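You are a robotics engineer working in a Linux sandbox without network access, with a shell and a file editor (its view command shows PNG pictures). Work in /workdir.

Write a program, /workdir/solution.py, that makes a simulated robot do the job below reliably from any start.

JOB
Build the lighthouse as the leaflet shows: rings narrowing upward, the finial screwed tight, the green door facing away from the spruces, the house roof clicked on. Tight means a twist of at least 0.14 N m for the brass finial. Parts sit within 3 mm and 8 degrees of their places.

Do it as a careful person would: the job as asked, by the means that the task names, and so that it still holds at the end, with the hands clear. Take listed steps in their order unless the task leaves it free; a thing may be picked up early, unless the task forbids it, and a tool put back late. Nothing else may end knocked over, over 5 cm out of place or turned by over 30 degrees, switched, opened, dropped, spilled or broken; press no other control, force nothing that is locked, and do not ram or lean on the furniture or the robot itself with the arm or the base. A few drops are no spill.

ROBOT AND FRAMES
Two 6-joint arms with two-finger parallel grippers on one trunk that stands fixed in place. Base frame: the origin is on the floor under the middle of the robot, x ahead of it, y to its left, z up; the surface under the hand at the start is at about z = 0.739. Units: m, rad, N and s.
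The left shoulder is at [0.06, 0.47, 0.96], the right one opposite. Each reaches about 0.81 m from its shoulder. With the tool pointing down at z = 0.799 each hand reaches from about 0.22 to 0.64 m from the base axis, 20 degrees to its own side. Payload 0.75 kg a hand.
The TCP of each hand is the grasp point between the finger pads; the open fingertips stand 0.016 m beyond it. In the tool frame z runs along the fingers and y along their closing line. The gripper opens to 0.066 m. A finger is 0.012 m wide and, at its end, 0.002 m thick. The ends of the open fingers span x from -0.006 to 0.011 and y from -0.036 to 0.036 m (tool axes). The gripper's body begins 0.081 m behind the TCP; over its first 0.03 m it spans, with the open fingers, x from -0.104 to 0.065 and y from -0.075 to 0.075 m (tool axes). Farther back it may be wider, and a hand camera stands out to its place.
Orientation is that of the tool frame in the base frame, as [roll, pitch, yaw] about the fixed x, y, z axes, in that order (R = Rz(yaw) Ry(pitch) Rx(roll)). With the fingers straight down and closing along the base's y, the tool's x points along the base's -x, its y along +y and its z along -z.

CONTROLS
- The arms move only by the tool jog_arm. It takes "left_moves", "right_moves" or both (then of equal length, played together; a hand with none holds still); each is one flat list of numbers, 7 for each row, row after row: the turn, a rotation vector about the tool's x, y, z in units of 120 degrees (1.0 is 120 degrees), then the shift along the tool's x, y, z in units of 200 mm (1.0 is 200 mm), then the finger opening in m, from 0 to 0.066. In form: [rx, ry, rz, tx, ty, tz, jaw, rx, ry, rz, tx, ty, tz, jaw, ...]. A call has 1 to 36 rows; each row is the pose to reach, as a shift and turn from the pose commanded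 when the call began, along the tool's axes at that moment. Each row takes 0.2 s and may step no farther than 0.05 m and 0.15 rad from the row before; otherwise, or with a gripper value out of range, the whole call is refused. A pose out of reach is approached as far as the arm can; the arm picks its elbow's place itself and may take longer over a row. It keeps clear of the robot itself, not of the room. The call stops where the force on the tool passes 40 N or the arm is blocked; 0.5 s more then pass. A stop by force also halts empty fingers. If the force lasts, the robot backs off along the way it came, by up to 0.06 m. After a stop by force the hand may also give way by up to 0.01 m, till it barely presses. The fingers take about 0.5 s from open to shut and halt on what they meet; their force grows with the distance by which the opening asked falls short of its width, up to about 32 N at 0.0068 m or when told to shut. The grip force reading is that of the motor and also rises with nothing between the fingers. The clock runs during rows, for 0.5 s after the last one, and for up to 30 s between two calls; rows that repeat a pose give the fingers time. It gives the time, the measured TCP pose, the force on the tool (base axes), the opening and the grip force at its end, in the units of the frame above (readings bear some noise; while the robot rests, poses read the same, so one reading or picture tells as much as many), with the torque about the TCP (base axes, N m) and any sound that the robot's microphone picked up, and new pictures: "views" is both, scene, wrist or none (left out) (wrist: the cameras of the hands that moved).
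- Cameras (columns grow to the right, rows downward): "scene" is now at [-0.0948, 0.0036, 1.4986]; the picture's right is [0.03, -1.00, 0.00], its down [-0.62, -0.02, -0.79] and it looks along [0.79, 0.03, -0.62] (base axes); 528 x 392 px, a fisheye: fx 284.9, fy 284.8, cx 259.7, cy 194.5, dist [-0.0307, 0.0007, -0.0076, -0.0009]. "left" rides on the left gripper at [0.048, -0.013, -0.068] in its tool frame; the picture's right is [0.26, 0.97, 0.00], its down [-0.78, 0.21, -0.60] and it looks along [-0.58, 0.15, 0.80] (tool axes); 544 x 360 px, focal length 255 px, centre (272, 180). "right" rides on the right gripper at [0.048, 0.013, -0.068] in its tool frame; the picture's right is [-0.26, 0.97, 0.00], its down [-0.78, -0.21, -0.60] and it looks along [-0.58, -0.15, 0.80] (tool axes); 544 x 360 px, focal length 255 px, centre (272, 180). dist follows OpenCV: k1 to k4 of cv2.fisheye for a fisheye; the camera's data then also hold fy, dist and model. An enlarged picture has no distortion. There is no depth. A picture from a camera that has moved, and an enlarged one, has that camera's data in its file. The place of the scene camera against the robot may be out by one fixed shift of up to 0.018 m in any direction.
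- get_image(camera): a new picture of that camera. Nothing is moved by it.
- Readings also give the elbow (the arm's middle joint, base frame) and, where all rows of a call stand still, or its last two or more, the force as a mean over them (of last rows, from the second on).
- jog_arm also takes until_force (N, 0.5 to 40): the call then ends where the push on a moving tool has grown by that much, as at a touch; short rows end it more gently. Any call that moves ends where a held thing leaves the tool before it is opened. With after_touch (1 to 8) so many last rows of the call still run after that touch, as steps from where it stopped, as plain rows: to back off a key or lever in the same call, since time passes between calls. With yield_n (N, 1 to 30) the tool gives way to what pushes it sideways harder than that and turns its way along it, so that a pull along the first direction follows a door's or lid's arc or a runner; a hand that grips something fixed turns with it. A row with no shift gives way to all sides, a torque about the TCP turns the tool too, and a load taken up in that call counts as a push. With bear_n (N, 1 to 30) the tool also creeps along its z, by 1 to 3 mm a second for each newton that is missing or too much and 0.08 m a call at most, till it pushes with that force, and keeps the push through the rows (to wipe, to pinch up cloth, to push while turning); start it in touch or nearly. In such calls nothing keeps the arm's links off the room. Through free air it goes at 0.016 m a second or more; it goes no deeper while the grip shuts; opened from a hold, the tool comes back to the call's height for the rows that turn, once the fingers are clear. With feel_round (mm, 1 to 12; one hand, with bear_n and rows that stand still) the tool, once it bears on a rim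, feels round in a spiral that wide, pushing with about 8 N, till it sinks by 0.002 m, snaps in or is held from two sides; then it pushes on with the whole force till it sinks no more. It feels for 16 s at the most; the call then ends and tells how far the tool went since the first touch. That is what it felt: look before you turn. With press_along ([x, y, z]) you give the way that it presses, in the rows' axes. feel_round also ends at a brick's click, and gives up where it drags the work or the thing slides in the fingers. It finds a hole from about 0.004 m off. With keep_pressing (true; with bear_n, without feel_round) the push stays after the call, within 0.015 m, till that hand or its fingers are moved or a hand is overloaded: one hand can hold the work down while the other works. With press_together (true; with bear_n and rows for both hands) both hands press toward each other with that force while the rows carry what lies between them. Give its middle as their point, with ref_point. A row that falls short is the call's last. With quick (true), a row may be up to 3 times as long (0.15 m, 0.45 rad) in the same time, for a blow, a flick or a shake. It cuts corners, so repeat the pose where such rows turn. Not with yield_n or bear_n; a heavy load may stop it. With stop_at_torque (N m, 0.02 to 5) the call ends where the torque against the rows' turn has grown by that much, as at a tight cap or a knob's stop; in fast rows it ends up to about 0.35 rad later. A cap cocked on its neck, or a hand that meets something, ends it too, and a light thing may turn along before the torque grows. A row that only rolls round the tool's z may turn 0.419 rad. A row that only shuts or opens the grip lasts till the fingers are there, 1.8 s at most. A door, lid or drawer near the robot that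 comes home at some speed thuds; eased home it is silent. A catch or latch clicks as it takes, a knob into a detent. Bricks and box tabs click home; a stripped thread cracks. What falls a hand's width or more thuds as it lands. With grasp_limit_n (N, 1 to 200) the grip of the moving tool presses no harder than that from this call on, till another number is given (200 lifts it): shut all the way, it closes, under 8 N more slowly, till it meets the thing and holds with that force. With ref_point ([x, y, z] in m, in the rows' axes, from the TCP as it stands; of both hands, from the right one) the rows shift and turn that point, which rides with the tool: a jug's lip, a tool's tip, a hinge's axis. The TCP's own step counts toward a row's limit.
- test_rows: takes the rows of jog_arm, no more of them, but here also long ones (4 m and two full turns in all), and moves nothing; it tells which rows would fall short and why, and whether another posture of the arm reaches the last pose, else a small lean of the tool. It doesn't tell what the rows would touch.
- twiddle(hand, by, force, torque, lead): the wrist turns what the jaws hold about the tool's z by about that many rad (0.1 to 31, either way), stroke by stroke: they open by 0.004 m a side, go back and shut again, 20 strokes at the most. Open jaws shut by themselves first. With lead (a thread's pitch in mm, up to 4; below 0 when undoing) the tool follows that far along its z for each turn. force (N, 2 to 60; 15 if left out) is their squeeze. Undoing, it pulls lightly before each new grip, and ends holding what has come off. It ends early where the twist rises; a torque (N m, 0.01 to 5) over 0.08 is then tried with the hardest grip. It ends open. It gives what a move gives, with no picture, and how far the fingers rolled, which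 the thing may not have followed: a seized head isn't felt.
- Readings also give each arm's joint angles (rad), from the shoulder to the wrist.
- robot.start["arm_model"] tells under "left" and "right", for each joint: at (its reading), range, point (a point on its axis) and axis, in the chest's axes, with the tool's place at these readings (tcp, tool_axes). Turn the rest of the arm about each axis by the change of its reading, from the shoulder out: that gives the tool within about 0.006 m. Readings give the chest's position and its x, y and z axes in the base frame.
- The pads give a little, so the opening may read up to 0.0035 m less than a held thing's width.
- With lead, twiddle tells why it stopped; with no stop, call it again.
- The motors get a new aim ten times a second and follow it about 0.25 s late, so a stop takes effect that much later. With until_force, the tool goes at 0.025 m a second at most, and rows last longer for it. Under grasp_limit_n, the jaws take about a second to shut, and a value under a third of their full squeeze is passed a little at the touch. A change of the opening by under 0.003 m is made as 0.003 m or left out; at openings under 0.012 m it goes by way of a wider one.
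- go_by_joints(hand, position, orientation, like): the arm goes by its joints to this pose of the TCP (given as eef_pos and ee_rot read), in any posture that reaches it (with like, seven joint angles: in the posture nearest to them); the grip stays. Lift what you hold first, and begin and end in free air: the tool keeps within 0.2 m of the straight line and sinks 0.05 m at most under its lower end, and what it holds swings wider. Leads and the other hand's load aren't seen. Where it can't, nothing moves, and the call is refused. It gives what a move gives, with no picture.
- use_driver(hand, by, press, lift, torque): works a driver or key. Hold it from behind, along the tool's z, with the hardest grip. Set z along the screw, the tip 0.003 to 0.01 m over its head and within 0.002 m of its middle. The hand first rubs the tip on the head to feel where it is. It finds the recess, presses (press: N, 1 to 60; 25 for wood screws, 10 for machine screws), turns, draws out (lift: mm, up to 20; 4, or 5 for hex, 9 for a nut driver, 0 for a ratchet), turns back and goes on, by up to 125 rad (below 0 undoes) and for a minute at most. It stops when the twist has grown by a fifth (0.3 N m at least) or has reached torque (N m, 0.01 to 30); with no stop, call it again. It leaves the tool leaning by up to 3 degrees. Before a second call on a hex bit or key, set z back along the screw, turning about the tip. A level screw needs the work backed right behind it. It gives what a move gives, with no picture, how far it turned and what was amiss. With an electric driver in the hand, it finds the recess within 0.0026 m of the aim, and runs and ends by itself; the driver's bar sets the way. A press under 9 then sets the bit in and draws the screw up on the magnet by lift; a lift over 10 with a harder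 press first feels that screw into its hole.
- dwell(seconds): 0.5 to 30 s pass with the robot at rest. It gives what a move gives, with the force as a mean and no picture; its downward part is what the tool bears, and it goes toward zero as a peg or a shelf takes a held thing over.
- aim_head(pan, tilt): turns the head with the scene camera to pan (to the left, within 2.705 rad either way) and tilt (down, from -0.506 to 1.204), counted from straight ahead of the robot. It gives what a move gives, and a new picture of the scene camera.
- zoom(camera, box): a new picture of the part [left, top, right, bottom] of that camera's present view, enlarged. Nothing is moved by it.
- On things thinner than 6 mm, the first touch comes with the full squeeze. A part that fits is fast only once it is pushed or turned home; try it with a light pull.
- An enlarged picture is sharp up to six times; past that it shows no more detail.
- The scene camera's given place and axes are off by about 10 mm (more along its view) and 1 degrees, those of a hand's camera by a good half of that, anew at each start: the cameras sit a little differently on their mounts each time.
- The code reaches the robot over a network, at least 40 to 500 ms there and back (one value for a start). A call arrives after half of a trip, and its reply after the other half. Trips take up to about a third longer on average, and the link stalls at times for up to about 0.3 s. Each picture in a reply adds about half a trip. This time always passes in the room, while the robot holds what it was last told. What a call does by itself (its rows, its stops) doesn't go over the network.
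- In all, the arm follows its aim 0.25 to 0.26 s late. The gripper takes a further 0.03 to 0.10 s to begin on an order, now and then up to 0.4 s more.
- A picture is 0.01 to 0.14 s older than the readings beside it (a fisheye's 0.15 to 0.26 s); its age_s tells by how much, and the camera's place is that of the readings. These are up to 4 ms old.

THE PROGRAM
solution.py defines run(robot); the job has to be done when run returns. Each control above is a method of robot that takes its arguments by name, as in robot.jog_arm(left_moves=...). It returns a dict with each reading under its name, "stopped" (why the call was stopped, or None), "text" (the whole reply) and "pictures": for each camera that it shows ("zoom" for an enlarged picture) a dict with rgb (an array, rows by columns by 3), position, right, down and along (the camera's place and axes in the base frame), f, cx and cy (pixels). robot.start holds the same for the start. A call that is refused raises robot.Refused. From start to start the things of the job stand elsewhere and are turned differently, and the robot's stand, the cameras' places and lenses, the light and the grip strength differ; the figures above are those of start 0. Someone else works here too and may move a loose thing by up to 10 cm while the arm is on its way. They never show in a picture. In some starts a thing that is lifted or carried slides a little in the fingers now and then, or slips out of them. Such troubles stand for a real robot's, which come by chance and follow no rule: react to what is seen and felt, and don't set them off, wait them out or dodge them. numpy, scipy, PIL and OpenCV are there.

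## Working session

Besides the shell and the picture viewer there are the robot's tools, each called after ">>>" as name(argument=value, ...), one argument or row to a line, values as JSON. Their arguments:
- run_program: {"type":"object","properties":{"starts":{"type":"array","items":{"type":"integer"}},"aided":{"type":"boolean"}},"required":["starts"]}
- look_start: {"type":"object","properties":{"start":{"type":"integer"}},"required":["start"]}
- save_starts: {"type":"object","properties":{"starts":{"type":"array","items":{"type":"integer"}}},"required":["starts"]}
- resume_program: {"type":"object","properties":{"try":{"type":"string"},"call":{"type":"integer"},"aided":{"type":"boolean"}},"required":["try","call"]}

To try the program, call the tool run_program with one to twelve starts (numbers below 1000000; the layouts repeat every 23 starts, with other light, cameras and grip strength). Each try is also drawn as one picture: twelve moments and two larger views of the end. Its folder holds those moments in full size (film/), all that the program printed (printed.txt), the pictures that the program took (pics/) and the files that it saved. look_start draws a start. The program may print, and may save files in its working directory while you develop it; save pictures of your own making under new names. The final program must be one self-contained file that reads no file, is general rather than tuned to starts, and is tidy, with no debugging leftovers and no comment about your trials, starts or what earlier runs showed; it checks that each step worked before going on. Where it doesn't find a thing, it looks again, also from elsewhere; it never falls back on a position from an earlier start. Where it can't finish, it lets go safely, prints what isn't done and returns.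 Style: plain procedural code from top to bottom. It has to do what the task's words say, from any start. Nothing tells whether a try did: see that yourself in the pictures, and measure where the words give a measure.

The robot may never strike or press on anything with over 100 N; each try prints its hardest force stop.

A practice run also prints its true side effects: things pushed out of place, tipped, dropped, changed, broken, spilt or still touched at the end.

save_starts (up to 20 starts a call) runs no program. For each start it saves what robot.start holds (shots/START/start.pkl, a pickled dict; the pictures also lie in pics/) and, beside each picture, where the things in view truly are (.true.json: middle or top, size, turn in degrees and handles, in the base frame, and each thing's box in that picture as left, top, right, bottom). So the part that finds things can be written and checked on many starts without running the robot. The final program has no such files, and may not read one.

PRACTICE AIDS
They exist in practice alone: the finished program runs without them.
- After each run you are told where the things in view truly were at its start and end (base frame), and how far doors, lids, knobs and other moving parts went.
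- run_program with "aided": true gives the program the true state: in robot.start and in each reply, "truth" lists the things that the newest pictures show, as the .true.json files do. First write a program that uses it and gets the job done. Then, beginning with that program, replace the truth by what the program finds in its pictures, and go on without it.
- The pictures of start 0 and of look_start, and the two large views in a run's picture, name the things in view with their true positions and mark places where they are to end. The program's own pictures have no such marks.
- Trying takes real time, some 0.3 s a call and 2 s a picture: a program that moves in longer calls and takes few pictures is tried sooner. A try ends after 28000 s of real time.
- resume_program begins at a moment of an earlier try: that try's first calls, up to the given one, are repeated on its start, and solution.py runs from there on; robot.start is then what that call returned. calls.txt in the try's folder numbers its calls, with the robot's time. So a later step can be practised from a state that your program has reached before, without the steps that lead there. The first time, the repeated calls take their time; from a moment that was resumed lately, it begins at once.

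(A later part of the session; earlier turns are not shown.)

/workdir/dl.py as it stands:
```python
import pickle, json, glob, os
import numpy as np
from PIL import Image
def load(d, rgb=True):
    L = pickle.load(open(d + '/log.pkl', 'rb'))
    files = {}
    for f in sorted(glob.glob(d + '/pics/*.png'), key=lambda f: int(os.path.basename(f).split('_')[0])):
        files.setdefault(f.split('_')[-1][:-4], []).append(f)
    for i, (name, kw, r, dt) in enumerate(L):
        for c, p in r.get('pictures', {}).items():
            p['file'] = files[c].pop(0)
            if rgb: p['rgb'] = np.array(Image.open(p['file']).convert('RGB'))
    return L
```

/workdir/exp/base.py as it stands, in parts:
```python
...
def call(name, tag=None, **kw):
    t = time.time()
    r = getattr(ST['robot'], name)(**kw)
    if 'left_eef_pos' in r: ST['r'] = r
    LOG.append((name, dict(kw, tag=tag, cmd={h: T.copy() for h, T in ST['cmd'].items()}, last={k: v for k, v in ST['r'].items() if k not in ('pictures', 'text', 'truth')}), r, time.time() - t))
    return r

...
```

View /workdir/tmp/a.png

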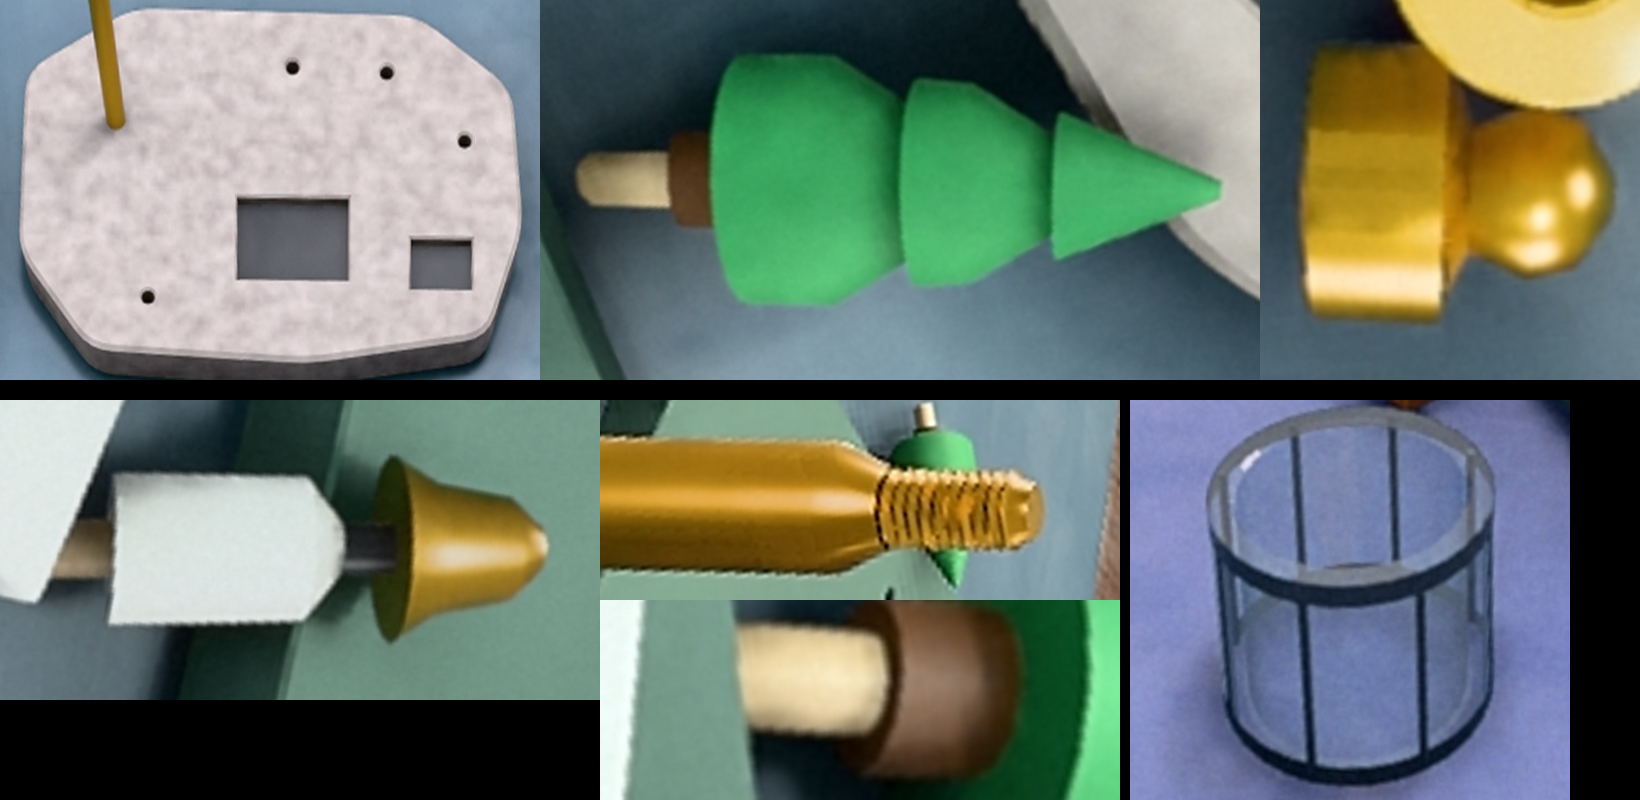

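```bash
cd /workdir; mkdir -p src; cat > src/10_geometry.py <<'EOF'
import itertools

import cv2
import numpy as np

# ---------------------------------------------------------------- poses

X, Y, Z = np.eye(3)
MM = 1e-3
DEG = np.pi / 180
norm = np.linalg.norm
inv = np.linalg.inv


def turn(vector):
    """Rotation matrix of a rotation vector."""
    return cv2.Rodrigues(np.asarray(vector, float))[0]


def turn_vector(R):
    """Rotation vector of a rotation matrix or pose."""
    v = np.array([R[2, 1] - R[1, 2], R[0, 2] - R[2, 0], R[1, 0] - R[0, 1]]) / 2
    if norm(v) < 1e-3 and np.trace(R[:3, :3]) > 0:
        return v
    return cv2.Rodrigues(np.ascontiguousarray(R[:3, :3]))[0].ravel()


def pose(R=np.eye(3), p=(0, 0, 0)):
    T = np.eye(4)
    T[:3, :3], T[:3, 3] = R, p
    return T


def apply(T, points):
    return np.asarray(points) @ T[:3, :3].T + T[:3, 3]


def shifted(T, by):
    return pose(T[:3, :3], T[:3, 3] + by)


def nudged(T, x):
    """T shifted by x[:3] and turned about its own origin by x[3:6], along the outer axes."""
    return pose(turn(x[3:6]) @ T[:3, :3], T[:3, 3] + x[:3])


def scaled(T, s):
    return T * [s, s, s, 1]


def unit(v):
    return v / np.maximum(norm(v, axis=-1, keepdims=True), 1e-12)


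def angle_between(a, b):
    return np.arccos(np.clip(unit(a) @ unit(b), -1, 1))


def shortest_turn(a, b):
    """The smallest rotation that takes direction a to direction b."""
    return turn(unit(np.cross(a, b) + 1e-9 * X) * angle_between(a, b))


EOF
cat > src/20_mesh.py <<'EOF'
# ---------------------------------------------------------------- shapes

(RED, GREEN, BRASS, AMBER, BRICK, WOOD, BARK, WHITE, GREY, BLACK, STONE, SHADE, MAT, TABLE) = range(14)


def loft(rings, paints):
    """Closed mesh through anticlockwise rings of points (mm), with one paint for each band."""
    rings = np.asarray(rings, float)
    k, n = rings.shape[:2]
    V = rings.reshape(-1, 3)
    _, first, same = np.unique(V.round(6) + 0.0, axis=0, return_index=True, return_inverse=True)
    a = first[same.ravel()].reshape(k, n)
    b = np.roll(a, -1, axis=1)
    F = np.concatenate([np.stack([a[:-1], b[:-1], b[1:]], -1), np.stack([a[:-1], b[1:], a[1:]], -1)], 1)
    F, paint = F.reshape(-1, 3), np.repeat(np.broadcast_to(paints, k - 1), 2 * n)
    proper = (F != np.roll(F, 1, axis=1)).all(1)
    F, paint = F[proper], paint[proper]
    N = unit(np.cross(V[F[:, 1]] - V[F[:, 0]], V[F[:, 2]] - V[F[:, 0]]))
    halves = np.sort(np.stack([F, np.roll(F, -1, axis=1)], -1).reshape(-1, 2), axis=1)
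    order = np.lexsort(halves.T)
    sides = (order // 3).reshape(-1, 2)
    sharp = ((N[sides[:, 0]] * N[sides[:, 1]]).sum(1) < 0.6) | (paint[sides[:, 0]] != paint[sides[:, 1]])
    return dict(V=V * MM, F=F, N=N, paint=paint, edges=halves[order[::2]], sides=sides, sharp=sharp)


def join(*meshes):
    """Union of meshes; one that is wound inside out cuts a hollow."""
    out = dict(meshes[0])
    for m in meshes[1:]:
        offset = dict(F=len(out['V']), edges=len(out['V']), sides=len(out['F']))
        out = {k: np.concatenate([out[k], m[k] + offset[k] if k in offset else m[k]]) for k in out}
    return out


def lathe(profile, paints, at=(0, 0), n=32):
    """Body of revolution from (diameter, height) pairs."""
    a = np.arange(n) * 2 * np.pi / n
    circle = np.stack([np.cos(a), np.sin(a), 0 * a], 1) * (1 + (np.pi / n) ** 2 / 3) / 2
    return loft([circle * d + [*at, z] for d, z in profile], paints)


def block(profile, paints, at=(0, 0)):
    """Body of rectangular sections from (length, width, height) triples."""
    square = np.array([[1, 1, 0], [-1, 1, 0], [-1, -1, 0], [1, -1, 0]]) / 2
    return loft([square * [l, w, 0] + [*at, z] for l, w, z in profile], paints)


def prism(section, length, paint):
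    """A section of (y, z) pairs drawn out along x."""
    ring = np.pad(np.array(section, float), ((0, 0), (1, 0)))
    middle = ring * 0 + ring.mean(0)
    half = X * length / 2
    return loft([middle - half, ring - half, ring + half, middle + half], paint)


def patch(x, y, z, width, height, paint):
    """A door or window painted on a wall that faces along y."""
    ring = np.array([[1, 0, 1], [1, 0, -1], [-1, 0, -1], [-1, 0, 1]]) * [width / 2, 0, height / 2]
    return loft(np.array([ring * 0 - 0.02 * Y, ring, ring * 0 + 0.02 * Y]) + [x, y, z], paint)


def rounded(corners, radius, inset):
    """Outline of a convex polygon with rounded corners, moved inward by inset."""
    c = np.array(corners, float)
    after = unit(np.roll(c, -1, 0) - c) @ [[0, -1], [1, 0]]
    before = np.roll(after, 1, 0)
    centres = c - radius * (before + after) / (1 + (before * after).sum(1, keepdims=True))
    t = np.linspace(0, 1, 4)[None, :, None]
    return (centres[:, None] + (radius - inset) * unit(before[:, None] * (1 - t) + after[:, None] * t)).reshape(-1, 2)


EOF
cat > src/30_fit.py <<'EOF'
# ---------------------------------------------------------------- fitting shapes to pictures


def pixels(pic, points):
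    """Columns and rows of points given in the camera's frame."""
    return points[..., :2] / np.maximum(points[..., 2:], 1e-4) * pic['f'] + pic['centre']


def inside(pic, uv, margin=2):
    h, w = pic['rgb'].shape[:2]
    return (uv[..., 0] > margin) & (uv[..., 1] > margin) & (uv[..., 0] < w - 1 - margin) & (uv[..., 1] < h - 1 - margin)


def sample(image, uv):
    uv = np.ascontiguousarray(uv, np.float32)
    return cv2.remap(image, uv, None, cv2.INTER_LINEAR, borderMode=cv2.BORDER_REPLICATE)


def cross(a, b):
    return a[..., [1, 2, 0]] * b[..., [2, 0, 1]] - a[..., [2, 0, 1]] * b[..., [1, 2, 0]]


def hidden(points, mesh, T):
    """Which points (camera frame) have some thickness of the mesh at T in front of them."""
    V = apply(T, mesh['V'])
    flat, spots = V[:, :2] / np.maximum(V[:, 2:], 1e-4), points[:, :2] / points[:, 2:]
    near = ((spots >= flat.min(0)) & (spots <= flat.max(0))).all(1) & (points[:, 2] > V[:, 2].min())
    if not near.any():
        return near
    corners = flat[mesh['F']]
    A = V[mesh['F'][((corners.max(1) >= spots[near].min(0)) & (corners.min(1) <= spots[near].max(0))).all(1)]]
    planes = cross(A, np.roll(A, -1, axis=1))
    volume = (planes[:, 0] * A[:, 2]).sum(1)
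    p = points[near] + 1e-7 * np.array([0.7, 1.3, 0])
    s = [(planes[:, k] * np.sign(volume)[:, None]) @ p.T for k in range(3)]
    face, point = np.nonzero((s[0] > 0) & (s[1] > 0) & (s[2] > 0))
    share = np.abs(volume[face]) / (s[0][face, point] + s[1][face, point] + s[2][face, point])
    depth = np.bincount(point, -np.sign(volume[face]) * np.maximum(1 - share, 0), len(p)) * norm(p, axis=1)
    near[near] = depth > 0.4 * MM
    return near


def outline(pic, mesh, T, others=(), count=250):
    """Points along the visible contours and creases of a mesh, with their normals in the picture."""
    V = apply(T, mesh['V'])
    facing = -(unit(mesh['N'] @ T[:3, :3].T) * unit(V[mesh['F'][:, 0]])).sum(1)[mesh['sides']]
    contour = facing.prod(1) < 0
    ids = np.flatnonzero((contour | (mesh['sharp'] & (facing.min(1) > 0.1))) & (V[mesh['edges'], 2].min(1) > 0.01))
    ends = pixels(pic, V[mesh['edges'][ids]])
    run = np.concatenate([[0], np.cumsum(norm(ends[:, 1] - ends[:, 0], axis=1))])
    at = np.arange(0.7, run[-1], max(2.0, run[-1] / 5000))
    k = np.searchsorted(run, at) - 1
    t = (at - run[k]) / (run[k + 1] - run[k])
    shown = np.flatnonzero(inside(pic, ends[k, 0] + t[:, None] * (ends[k, 1] - ends[k, 0])))
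    stride = len(shown) // (2 * count) + 1
    k, t = k[shown[::stride]], t[shown[::stride]]
    a, b = mesh['edges'][ids[k]].T
    t = t * V[a, 2] / (t * V[a, 2] + (1 - t) * V[b, 2])
    points = mesh['V'][a] + t[:, None] * (mesh['V'][b] - mesh['V'][a])
    seen = np.ones(len(k), bool)
    for other, U in [(mesh, T), *others]:
        seen[seen] = ~hidden(apply(T, points[seen]), other, U)
    k, t, points = k[seen], t[seen], points[seen]
    e = ids[k]
    front = facing[e].argmax(1)
    face, back = mesh['sides'][e, front], mesh['sides'][e, 1 - front]
    uv = pixels(pic, apply(T, points))
    normal = unit(ends[k, 1] - ends[k, 0]) @ [[0, 1], [-1, 0]]
    inward = pixels(pic, apply(T, points * 0.99 + 0.01 * mesh['V'][mesh['F'][face]].mean(1))) - uv
    normal *= np.where((normal * inward).sum(1) > 0, -1, 1)[:, None]
    return dict(points=points, uv=uv, normal=normal, edge=e, t=t, inner=mesh['paint'][face],
                outer=np.where(contour[e], -1, mesh['paint'][back]), spacing=stride * max(2.0, run[-1] / 5000))


def find_edges(pic, line, reach):
    """For each outline point, the offsets and worths of the three likeliest edges along its normal."""
    steps = np.arange(-int(reach) - 4, int(reach) + 5)
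    rays = line['uv'][:, None] + steps[:, None] * line['normal'][:, None]
    along = (line['normal'] @ [[0, 1], [-1, 0]])[:, None]
    colour = (sample(pic['rgb'], rays) + sample(pic['rgb'], rays + along) + sample(pic['rgb'], rays - along)) / 3
    slope = norm(colour[:, 3:-1] - colour[:, 1:-3], axis=2)
    left, mid, right = slope[:, :-2], slope[:, 1:-1], slope[:, 2:]
    tones = tone(colour)
    own = likeness(tones, line['inner'][:, None])
    beyond = np.where(line['outer'][:, None] < 0, 1 - 0.6 * own, 0.1 + 0.9 * likeness(tones, line['outer'][:, None]))
    worth = (mid >= left) * (mid > right) * mid ** 2 / (mid ** 2 + 20 ** 2) * (0.04 + 0.96 * own[:, 1:-5]) * beyond[:, 5:-1]
    offset = steps[3:-3] + np.clip((right - left) / np.maximum(4 * mid - 2 * left - 2 * right, 1e-6), -0.5, 0.5)
    best = np.argsort(-worth, axis=1)[:, :3]
    return np.take_along_axis(offset, best, 1), np.take_along_axis(worth, best, 1)


def match(sight, T, slack):
    """Distances (px) from the outline at T to the edges found, their weights, and their slopes against T."""
    pic, line = sight['pic'], sight['line']
    P = apply(T, line['points'])
    gaps = sight['offset'] - ((pixels(pic, P) - line['uv']) * line['normal']).sum(1)[:, None]
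    noise = np.hypot(0.5, 0.12 * MM * pic['f'] / P[:, 2])
    chance = sight['worth'] * np.exp(-0.5 * gaps ** 2 / (slack ** 2 + 2 * noise[:, None] ** 2))
    best = chance.argmax(1)
    gap, chance = gaps[np.arange(len(P)), best], chance.max(1)
    sight['hit'] = chance / (chance + 0.15) * 1.15
    sight['support'] = sight['hit'].mean()
    weight = sight['hit'] / noise ** 2 * min(1, 40 / len(P)) / (1 + 0.2 * slack ** 2)
    pull = np.column_stack([line['normal'], -(line['normal'] * P[:, :2]).sum(1) / P[:, 2]]) * pic['f'] / P[:, 2:]
    slope = pull[:, :, None] * np.column_stack([line['points'], np.ones(len(P))])[:, None]
    return gap, weight, slope.reshape(-1, 12)


def fit(sights, sigma, reaches=(10, 5, 3), x=None):
    """Corrections x, of prior spread sigma, that lay meshes on the edges in their pictures.

    A sight holds pic, mesh, place (x -> pose in the camera's frame) and what may hide the mesh;
    it is given the support that its outline finds. Returns x and its covariance.
    """
    sigma = np.asarray(sigma, float)
    x = np.zeros(len(sigma)) if x is None else np.array(x, float)
    for reach in reaches:
        live = []
        for s in sights:
            T = s['place'](x)
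            s['line'], s['support'] = outline(s['pic'], s['mesh'], T, s.get('others', ()), s.get('count', 250)), 0.0
            s['hit'] = np.zeros(len(s['line']['uv']))
            if len(s['hit']) >= 8:
                s['offset'], s['worth'] = find_edges(s['pic'], s['line'], reach * s.get('wider', 1))
                s['moves'] = np.zeros((12, len(x)))
                for k in s.get('free', range(len(x))):
                    s['moves'][:, k] = (s['place'](x + 1e-6 * (np.arange(len(x)) == k)) - T)[:3].ravel() / 1e-6
                live.append(s)
        for slack in (0.6 * reach, 0.4 * reach, 0.25 * reach, 0.2 * reach):
            H, g = np.diag(sigma ** -2), -x / sigma ** 2
            for s in live:
                gap, weight, slope = match(s, s['place'](x), slack * s.get('wider', 1))
                J = slope @ s['moves']
                H, g = H + J.T @ (J * weight[:, None]), g + J.T @ (gap * weight)
            x = x + np.linalg.solve(H, g)
    return x, inv(H)


EOF
cat > src/25_colour.py <<'EOF'
# ---------------------------------------------------------------- colours

# For each paint: middle and spread of log(red/green), log(blue/green) and log(brightness/128).
PAINT = np.array([
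    [1.25, -0.05, 0.3, 0.45, 0.45, 0.7],
    [-0.95, -0.55, 0.0, 0.4, 0.25, 0.7],
    [0.3, -1.1, 0.0, 0.22, 0.6, 0.8],
    [0.17, -0.9, 0.5, 0.16, 0.5, 0.4],
    [0.6, -0.35, 0.1, 0.22, 0.22, 0.6],
    [0.25, -0.35, 0.1, 0.2, 0.22, 0.6],
    [0.45, -0.35, -0.6, 0.3, 0.3, 0.6],
    [0.0, 0.0, 0.5, 0.11, 0.11, 0.3],
    [-0.03, 0.05, 0.1, 0.11, 0.11, 0.35],
    [-0.05, 0.05, -1.0, 0.25, 0.22, 0.55],
    [0.08, -0.06, 0.45, 0.11, 0.11, 0.25],
    [0.03, 0.0, -0.5, 0.2, 0.17, 0.5],
    [-0.4, -0.17, 0.0, 0.2, 0.12, 0.7],
    [-0.28, 0.24, 0.1, 0.2, 0.16, 0.6],
], np.float32)


def tone(rgb):
    logs = np.log(rgb + np.float32(8))
    return np.stack([logs[..., 0] - logs[..., 1], logs[..., 2] - logs[..., 1], logs.max(-1) - np.float32(np.log(136))], -1)


def likeness(tones, paint):
    """From 0 to 1, how well tones go with a paint."""
    d = (((tones - PAINT[paint, :3]) / PAINT[paint, 3:]) ** 2).sum(-1)
    return 1 / (1 + (d / 4) ** 3)


def prepare(picture):
    """A picture made ready for fitting, with the camera's pose as the robot gives it."""
    u, _, v = np.linalg.svd(np.column_stack([picture['right'], picture['down'], picture['along']]))
    return dict(rgb=cv2.GaussianBlur(picture['rgb'].astype(np.float32), (0, 0), 0.6), f=picture['f'],
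                centre=np.array([picture['cx'], picture['cy']]) - 0.5, given=pose(u @ v, picture['position']))


EOF
cat > shapes_dev.py <<'EOF'
def ledge(p):
    C = [(p[f'x{i}'], p[f'y{i}']) for i in range(9)]; h = p['h']
    ring = lambda inset, z, k=1: np.column_stack([rounded(C, p['rad'], inset) * k, np.full(36, z)])
    slab = loft([ring(0, 0, 0), ring(p['in0'], 0), ring(0, h - p['chz']), ring(p['ch'], h), ring(0, h, 0)], [SHADE, SHADE, STONE, STONE])
    holes = [lathe([(0, h), (p['hd'] + 2 * p['hc'], h), (p['hd'], h - p['hz']), (p['hd'], h - 13), (0, h - 13)], [STONE, STONE, BLACK, BLACK], (p[f'hx{i}'], p[f'hy{i}']), 16) for i in range(4)]
    pk = [block([(0, 0, h), (p[k+'l'] + 2 * p['pc'], p[k+'w'] + 2 * p['pc'], h), (p[k+'l'], p[k+'w'], h - p['pz']), (p[k+'l'], p[k+'w'], h - p['pd']), (0, 0, h - p['pd'])], [STONE, STONE, SHADE, SHADE], (p[k+'x'], p[k+'y'])) for k in 'ab']
    for m in holes + pk:
        keep = m['V'][m['edges'], 2].min(1) < (h - 0.01) * MM
        lid = np.isclose(m['N'][:, 2], -1); m['N'][lid] = Z
        m['sharp'] &= keep
    rod = lathe([(0, h), (p['rd'], h), (p['rd'], p['z1']), (p['td'], p['z2']), (p['td'], p['z3']), (p['td'] - 2, p['z3'] + 1), (0, p['z3'] + 1)], BRASS, (p['rx'], p['ry']), 24)
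    return join(slab, rod, *holes, *pk)
def tube(p, paint): return lathe([(p['b'], 0), (p['d0'], 0), (p['d1'], p['h']), (p['b'], p['h']), (p['b'], 0)], paint)
def rail(d, w, z0, z1): return lathe([(d - 2 * w, z0), (d, z0), (d, z1), (d - 2 * w, z1), (d - 2 * w, z0)], BLACK)
def roof(p):
    body = prism([(-p['w'] / 2, 0), (p['w'] / 2, 0), (p['w'] / 2, p['e']), (0, p['h']), (-p['w'] / 2, p['e'])], p['l'], RED)
    c = p['c'] / 2; cy = p['cy'] / 2; zz = p['h'] - (p['h'] - p['e']) * cy / (p['w'] / 2)
    top = np.array([[c, 0, p['h']], [c, cy, zz], [-c, cy, zz], [-c, 0, p['h']], [-c, -cy, zz], [c, -cy, zz]])
    hole = loft(np.array([top * 0 + Z * p['h'], top, top * [1, 1, 0] + Z * p['f'], top * 0 + Z * p['f']]) + X * p['cx'], RED)
    hole['N'][:6] *= -1
    hole['sharp'] &= hole['sides'].max(1) >= 6
    return join(body, hole)
BUILD = dict(
 ledge=ledge,
 plinth=lambda p: tube(p, GREY), red1=lambda p: tube(p, RED), white2=lambda p: tube(p, WHITE), lens=lambda p: tube(p, AMBER),
 gallery=lambda p: join(tube(p, BLACK), rail(p['d'], p['w'], p['z0'], p['z1'])),
 window=lambda p: join(rail(p['d'], p['w'], 0, p['t']), rail(p['d'], p['w'], p['h'] - p['t'], p['h']), *[lathe([(0, p['t']), (p['bw'], p['t']), (p['bw'], p['h'] - p['t']), (0, p['h'] - p['t'])], BLACK, (p['br'] * np.cos(a), p['br'] * np.sin(a)), 8) for a in np.arange(8) * np.pi / 4]),
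 dome=lambda p: lathe([(p['b'], 0), (p['d0'], 0), (p['d0'], p['z']), (p['d1'], p['h']), (p['b'], p['h']), (p['b'], 0)], RED),
 finial=lambda p: lathe([(0, 9), (p['b'], 9), (p['b'], 0), (p['d'], 0), (p['d'], p['z']), (p['d1'], p['z1']), (p['d2'], p['z2']), (p['d3'], p['z3']), (p['d4'], p['z4']), (0, p['z5'])], BRASS),
 spruce=lambda p: lathe([(0, 0), (p['p'] - 2 * p['c'], 0), (p['p'], p['c']), (p['p'], 12), (p['t'], 12), (p['t'], p['z0']), (p['d0'], p['z0']), (p['d0'], p['z1']), (p['d1'], p['z2']), (p['d2'], p['z2']), (p['d3'], p['z3']), (p['d4'], p['z4']), (p['d5'], p['z4']), (p['d6'], p['h']), (0, p['h'])], [WOOD] * 3 + [BARK] * 2 + [GREEN] * 9, n=24),
 bell=lambda p: lathe([(0, 0), (p['p'] - 2, 0), (p['p'], 1), (p['p'], p['z']), (p['t'], p['z']), (p['t'], p['z0']), (p['t1'], p['z1']), (p['s'], p['z1']), (p['s'], p['z2']), (p['d2'], p['z2']), (p['d3'], p['z3']), (p['d4'], p['z4']), (p['d5'], p['h']), (0, p['h'])], [WOOD] * 3 + [WHITE] * 4 + [BLACK] + [BRASS] * 5, n=24),
 chimney=lambda p: block([(0, 0, 0), (p['w'], p['w'], 0), (p['w'], p['w'], p['h']), (p['i'], p['i'], p['h']), (0, 0, p['h'])], [BRICK] * 3 + [SHADE]),
 house=lambda p: join(block([(0, 0, 0), (p['l'], p['w'], 0), (p['l'], p['w'], p['h']), (p['il'], p['iw'], p['h']), (p['il'], p['iw'], p['f']), (0, 0, p['f'])], WHITE), patch(p['dx'], -p['w'] / 2 - 0.1, p['dz'], p['dw'], p['dh'], GREEN), *[patch(sx * p[k + 'x'], sy * (p['w'] / 2 + 0.1), p['wz'], p['ww'], p['wh'], BLACK) for sx in (-1, 1) for k, sy in (('f', -1), ('b', 1))]),
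 shed=lambda p: join(block([(0, 0, 0), (p['l'], p['w'], 0), (p['l'], p['w'], p['z']), (0, 0, p['z'])], WHITE), prism([(-p['rw'] / 2, p['z']), (p['rw'] / 2, p['z']), (p['rw'] / 2, p['e']), (0, p['h']), (-p['rw'] / 2, p['e'])], p['rl'], BLACK), patch(p['dx'], -p['w'] / 2 - 0.1, p['dz'], p['dw'], p['dh'], RED)),
 roof=roof)
C0 = [(-125.7,58.2), (-129.3,-33), (-92,-83.5), (17.5,-89.5), (112,-75), (129.3,-22.7), (123.6,49.4), (71.6,87), (-70,90)]
PAR = dict(
 ledge=dict(h=20, rad=15, in0=0.01, ch=2, chz=2, hd=6.8, hc=1, hz=1, pc=1, pz=1, pd=5, al=57, aw=41, ax=12, ay=-26, bl=31, bw=25, bx=88, by=-39, rd=10, td=6, z1=211, z2=216, z3=226, rx=-80, ry=34,
   **{f'{k}{i}': v for i, c in enumerate(C0) for k, v in zip('xy', c)}, **{f'h{k}{i}': v for i, c in enumerate([(11.3, 62), (60, 59.5), (100, 24), (-63, -56)]) for k, v in zip('xy', c)}),
 plinth=dict(b=11.5, d0=58, d1=55, h=12), red1=dict(b=11.5, d0=54, d1=51.2, h=21), white2=dict(b=11.5, d0=45.6, d1=42.8, h=21), lens=dict(b=11, d0=26, d1=25, h=24),
 gallery=dict(b=11.5, d0=48, d1=52, h=8, d=53, w=1.4, z0=18.4, z1=19.8), window=dict(d=34, w=2.6, t=2.5, h=28, bw=1, br=16.5),
 dome=dict(b=11, d0=42, z=8, d1=17, h=20), finial=dict(b=6.5, d=20, z=10, d1=8, z1=12.5, d2=11.5, z2=15.5, d3=12, z3=18.5, d4=7, z4=22, z5=23),
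 spruce=dict(p=6.2, c=1, t=11, z0=19, d0=28, z1=30, d1=19, z2=38.5, d2=23, d3=22.5, z3=45.5, d4=13.5, z4=55, d5=16, d6=2, h=74),
 bell=dict(p=6.2, z=12, t=15, z0=32, t1=9, z1=35, s=5, z2=41.5, d2=20, d3=14, z3=45, d4=11, z4=54, d5=5, h=58),
 chimney=dict(w=12, h=34, i=7.5), house=dict(l=56, w=40, h=36, il=32, iw=20, f=28, dx=0, dz=16, dw=10, dh=22, fx=17, bx=13, wz=22, ww=9, wh=10),
 shed=dict(l=30, w=24, z=24, rw=28, e=26.5, h=37, rl=31, dx=0, dz=12, dw=6, dh=16), roof=dict(l=60, w=44, e=5, h=21, c=13, cy=13, cx=0, f=4))
import json, os
if os.path.exists('par.json'):
    for k, v in json.load(open('par.json')).items(): PAR[k].update({a: b for a, b in v.items() if a in PAR[k]})
EOF
cat > dev.py <<'EOF'
import glob, sys, time, pickle, json, os
from dl import *
for f in sorted(glob.glob('/workdir/src/*.py')): exec(compile(open(f).read(), f, 'exec'))
np.set_printoptions(linewidth=220, suppress=True, precision=2)
TRUE_S = np.array([0.974,0.981,1.006,1.0265,0.9547,1.0208,1.0129,0.9725,0.9552,1.0093,0.9785,1.0313])/1.0318
def draw(sights, size=400, crop=True, text=''):
    pic = sights[0]['pic']; uv = np.concatenate([s['line']['uv'] for s in sights] + [np.zeros((0, 2))])
    h, w = pic['rgb'].shape[:2]
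    if crop and len(uv): c = (uv.min(0) + uv.max(0)) / 2; half = (uv.max(0) - uv.min(0)).max() / 2 + 12
    else: c = np.array([w, h]) / 2; half = w / 2
    k = size / 2 / half
    A = np.array([[k, 0, size / 2 - k * c[0]], [0, k, size / 2 - k * c[1]]])
    im = cv2.warpAffine(np.clip(pic['rgb'], 0, 255).astype(np.uint8), A, (size, size), flags=cv2.INTER_CUBIC)
    for s in sights:
        for p, hh in zip(s['line']['uv'], s.get('hit', np.ones(9999))):
            q = A @ [*p, 1]; cv2.circle(im, (int(q[0] * 16), int(q[1] * 16)), 10, (0, 255, 255) if hh > 0.5 else (255, 0, 255), -1, cv2.LINE_AA, 4)
    cv2.putText(im, text, (3, 14), 0, 0.45, (255, 255, 0), 1, cv2.LINE_AA)
    return im
def sheet(ims, cols, out='tmp/a.png'):
    ims = list(ims) + [np.zeros_like(ims[0])] * (-len(ims) % cols)
    Image.fromarray(np.vstack([np.hstack(ims[i:i + cols]) for i in range(0, len(ims), cols)])).save(out)
def refine_shape(build, par, sights, fixed=(), sig=1.5, reaches=(6, 4, 3, 3)):
    """sights carry T (camera from model, scaled); refine par and every T."""
    keys = [k for k in par if k not in fixed]; p0 = dict(par)
    for reach in reaches:
        mesh = build(par); dV = [(build({**par, k: par[k] + 0.01})['V'] - mesh['V']) / 0.01 for k in keys]
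        H = np.eye(len(keys)) / sig**2; g = np.array([p0[k] - par[k] for k in keys]) / sig**2
        for s in sights:
            s['mesh'] = mesh; s['place'] = lambda x, T=s['T']: nudged(T, x)
            x, _ = fit([s], [0.02] * 3 + [0.2] * 3, (reach, reach)); s['T'] = T = nudged(s['T'], x)
            if s['support'] < 0.2: continue
            gap, w, slope = match(s, T, reach * 0.4)
            a, b = mesh['edges'][s['line']['edge']].T; t = s['line']['t'][:, None]; pull = slope[:, [3, 7, 11]] @ T[:3, :3]
            Jp = np.stack([((d[a] * (1 - t) + d[b] * t) * pull).sum(1) for d in dV], 1); Jx = slope @ s['moves']
            A = Jx.T @ (Jx * w[:, None]) + np.eye(6) * 1; B = Jp.T @ (Jx * w[:, None])
            H += Jp.T @ (Jp * w[:, None]) - B @ inv(A) @ B.T; g += Jp.T @ (gap * w) - B @ inv(A) @ (Jx.T @ (gap * w))
        for k, d in zip(keys, np.linalg.solve(H, g)): par[k] = float(par[k] + d)
    print(' '.join(f'{k}={par[k]:.2f}' + (f'(±{e:.1f})' if e > 0.3 else '') for k, e in zip(keys, np.sqrt(np.diag(inv(H))))), '| support', np.array([s['support'] for s in sights][:14]))
def save_par(name, par):
    d = json.load(open('par.json')) if os.path.exists('par.json') else {}
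    d[name] = par; json.dump(d, open('par.json', 'w'))
EOF
cat >> src/30_fit.py <<'EOF'
def best_shift(pic, line, reach):
    """The shift in the picture, up to reach px, that lays an outline best on edges of its paint."""
    k = max(1.0, reach / 20)
    small = cv2.resize(pic['rgb'], None, fx=1 / k, fy=1 / k, interpolation=cv2.INTER_AREA)
    grid = np.stack(np.meshgrid(*[np.arange(-int(reach / k), int(reach / k) + 1)] * 2), -1).reshape(-1, 2)
    stride = len(line['uv']) // 150 + 1
    uv = (line['uv'][::stride, None] + 0.5) / k - 0.5 + grid
    normal = line['normal'][::stride, None] * 1.2
    a, b = sample(small, uv - normal), sample(small, uv + normal)
    step = ((a - b) ** 2).sum(2)
    paint = line['inner'][::stride, None]
    beyond = np.where(line['outer'][::stride, None] < 0, 1 - 0.6 * likeness(tone(b), paint), 1)
    score = (step / (step + 30 ** 2) * (0.05 + likeness(tone(a), paint)) * beyond).mean(0)
    return grid[np.argmax(score * (1 - 0.1 * (grid ** 2).sum(1) * (k / reach) ** 2))] * k


EOF
cat > tmp/f1.py <<'EOF'
exec(open('dev.py').read()); exec(open('shapes_dev.py').read())
mesh=BUILD['ledge'](PAR['ledge']); print(len(mesh['F']))
out={}
t0=time.time()
for st in (3,7):
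    L=load(f'data/e4_{st}'); tr=L[0][2]['truth'][0]; s=TRUE_S[st]
    W=scaled(pose(turn(Z*tr['yaw']*DEG),[*tr['centre'][:2],tr['foot_top_z'][0]]),s)
    for i,(n,kw,r,dt) in enumerate(L):
        if kw.get('tag') in('ledge','cal','step'):
            cam,p=list(r['pictures'].items())[0]; pic=prepare(p); T0=inv(pic['given'])@W
            best=None
            for roll in (0,-4,4):
                T=pose(turn(Z*roll*DEG))@T0
                d=best_shift(pic,outline(pic,mesh,T),60 if cam=='zoom' else 36)
                c=unit(T[:3,3]); T=pose(shortest_turn(c,c/c[2]+[*d/pic['f'],0]))@T
                sg=dict(pic=pic,mesh=mesh,place=lambda x:nudged(T,x),key=(st,i,cam,kw['tag']))
                x,_=fit([sg],[0.02]*3+[0.1]*3,(10,6,4,3)); sg['T']=nudged(T,x)
                if best is None or sg['support']>best['support']: best=sg
            out[st,i]=best
print(time.time()-t0,np.array([s['support'] for s in out.values()]))
S=[s for s in out.values() if s['key'][3]!='step']
refine_shape(BUILD['ledge'],PAR['ledge'],S,fixed=('z3',),reaches=(4,3,3))
save_par('ledge',PAR['ledge'])
pickle.dump({k:(s['T'],s['support']) for k,s in out.items()},open('tmp/ledgeT.pkl','wb'))
sheet([draw([s],500) for s in (S[0],S[3],S[60])],3)
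EOF
python3 tmp/f1.py
```

```text
888
27.099670886993408 [0.83 0.87 0.88 0.77 0.89 0.74 0.85 0.85 0.66 0.88 0.82 0.82 0.75 0.69 0.73 0.85 0.88 0.9  0.81 0.84 0.9  0.86 0.88 0.85 0.93 0.85 0.89 0.91 0.86 0.87 0.87 0.77 0.86 0.89 0.87 0.85 0.89 0.77 0.77 0.76 0.75 0.75 0.75
 0.76 0.76 0.76 0.75 0.76 0.77 0.78 0.78 0.79 0.78 0.78 0.78 0.77 0.78 0.77 0.77 0.76 0.77 0.76 0.78 0.77 0.78 0.76 0.77 0.85 0.82 0.76 0.85 0.83 0.78 0.86 0.69 0.73 0.75 0.9  0.76 0.8  0.79 0.83 0.71 0.84 0.81 0.81
 0.85 0.75 0.77 0.79 0.71 0.77 0.81 0.65 0.89 0.83 0.8  0.67 0.67 0.75 0.82 0.79 0.6  0.8  0.76 0.79 0.84 0.85 0.82 0.86 0.82 0.58 0.61 0.88 0.83 0.81 0.83 0.68 0.8  0.83 0.72 0.72 0.72 0.72 0.72 0.72 0.71 0.72 0.74
 0.74 0.73 0.74 0.75 0.74 0.76 0.76 0.76 0.75 0.74 0.74 0.73 0.73 0.74 0.73 0.73 0.73 0.72 0.73 0.74 0.73 0.65 0.79 0.85 0.83 0.8  0.71 0.85 0.77 0.77 0.85 0.89 0.79 0.72 0.76 0.89 0.79]
h=19.12 rad=20.53(±0.5) in0=-0.01 ch=0.84 chz=1.33 hd=5.78(±1.3) hc=4.25(±0.7) hz=0.75(±0.5) pc=1.12(±0.6) pz=0.07 pd=0.99 al=58.23 aw=41.92 ax=11.04(±0.4) ay=-26.87(±0.4) bl=32.21 bw=25.47 bx=87.82(±0.4) by=-39.25(±0.4) rd=9.10 td=5.05 z1=210.62(±0.6) z2=217.27(±0.7) rx=-80.05(±0.4) ry=32.00(±0.4) x0=-126.65(±0.5) y0=58.19(±0.5) x1=-130.22(±0.4) y1=-33.75(±0.5) x2=-93.64(±0.5) y2=-83.50(±0.4) x3=17.89(±0.6) y3=-89.67(±0.4) x4=112.71(±0.5) y4=-75.80(±0.4) x5=129.98(±0.4) y5=-19.09(±0.6) x6=124.20(±0.4) y6=51.32(±0.5) x7=74.90(±0.6) y7=87.97(±0.4) x8=-70.75(±0.7) y8=90.26(±0.4) hx0=11.50(±0.4) hy0=61.27(±0.4) hx1=59.59(±0.4) hy1=58.40(±0.4) hx2=100.70(±0.4) hy2=24.35(±0.4) hx3=-63.73(±0.4) hy3=-56.43(±0.4) | support [0.88 0.9  0.91 0.82 0.92 0.79 0.87 0.9  0.71 0.95 0.9  0.89 0.76 0.75]
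```

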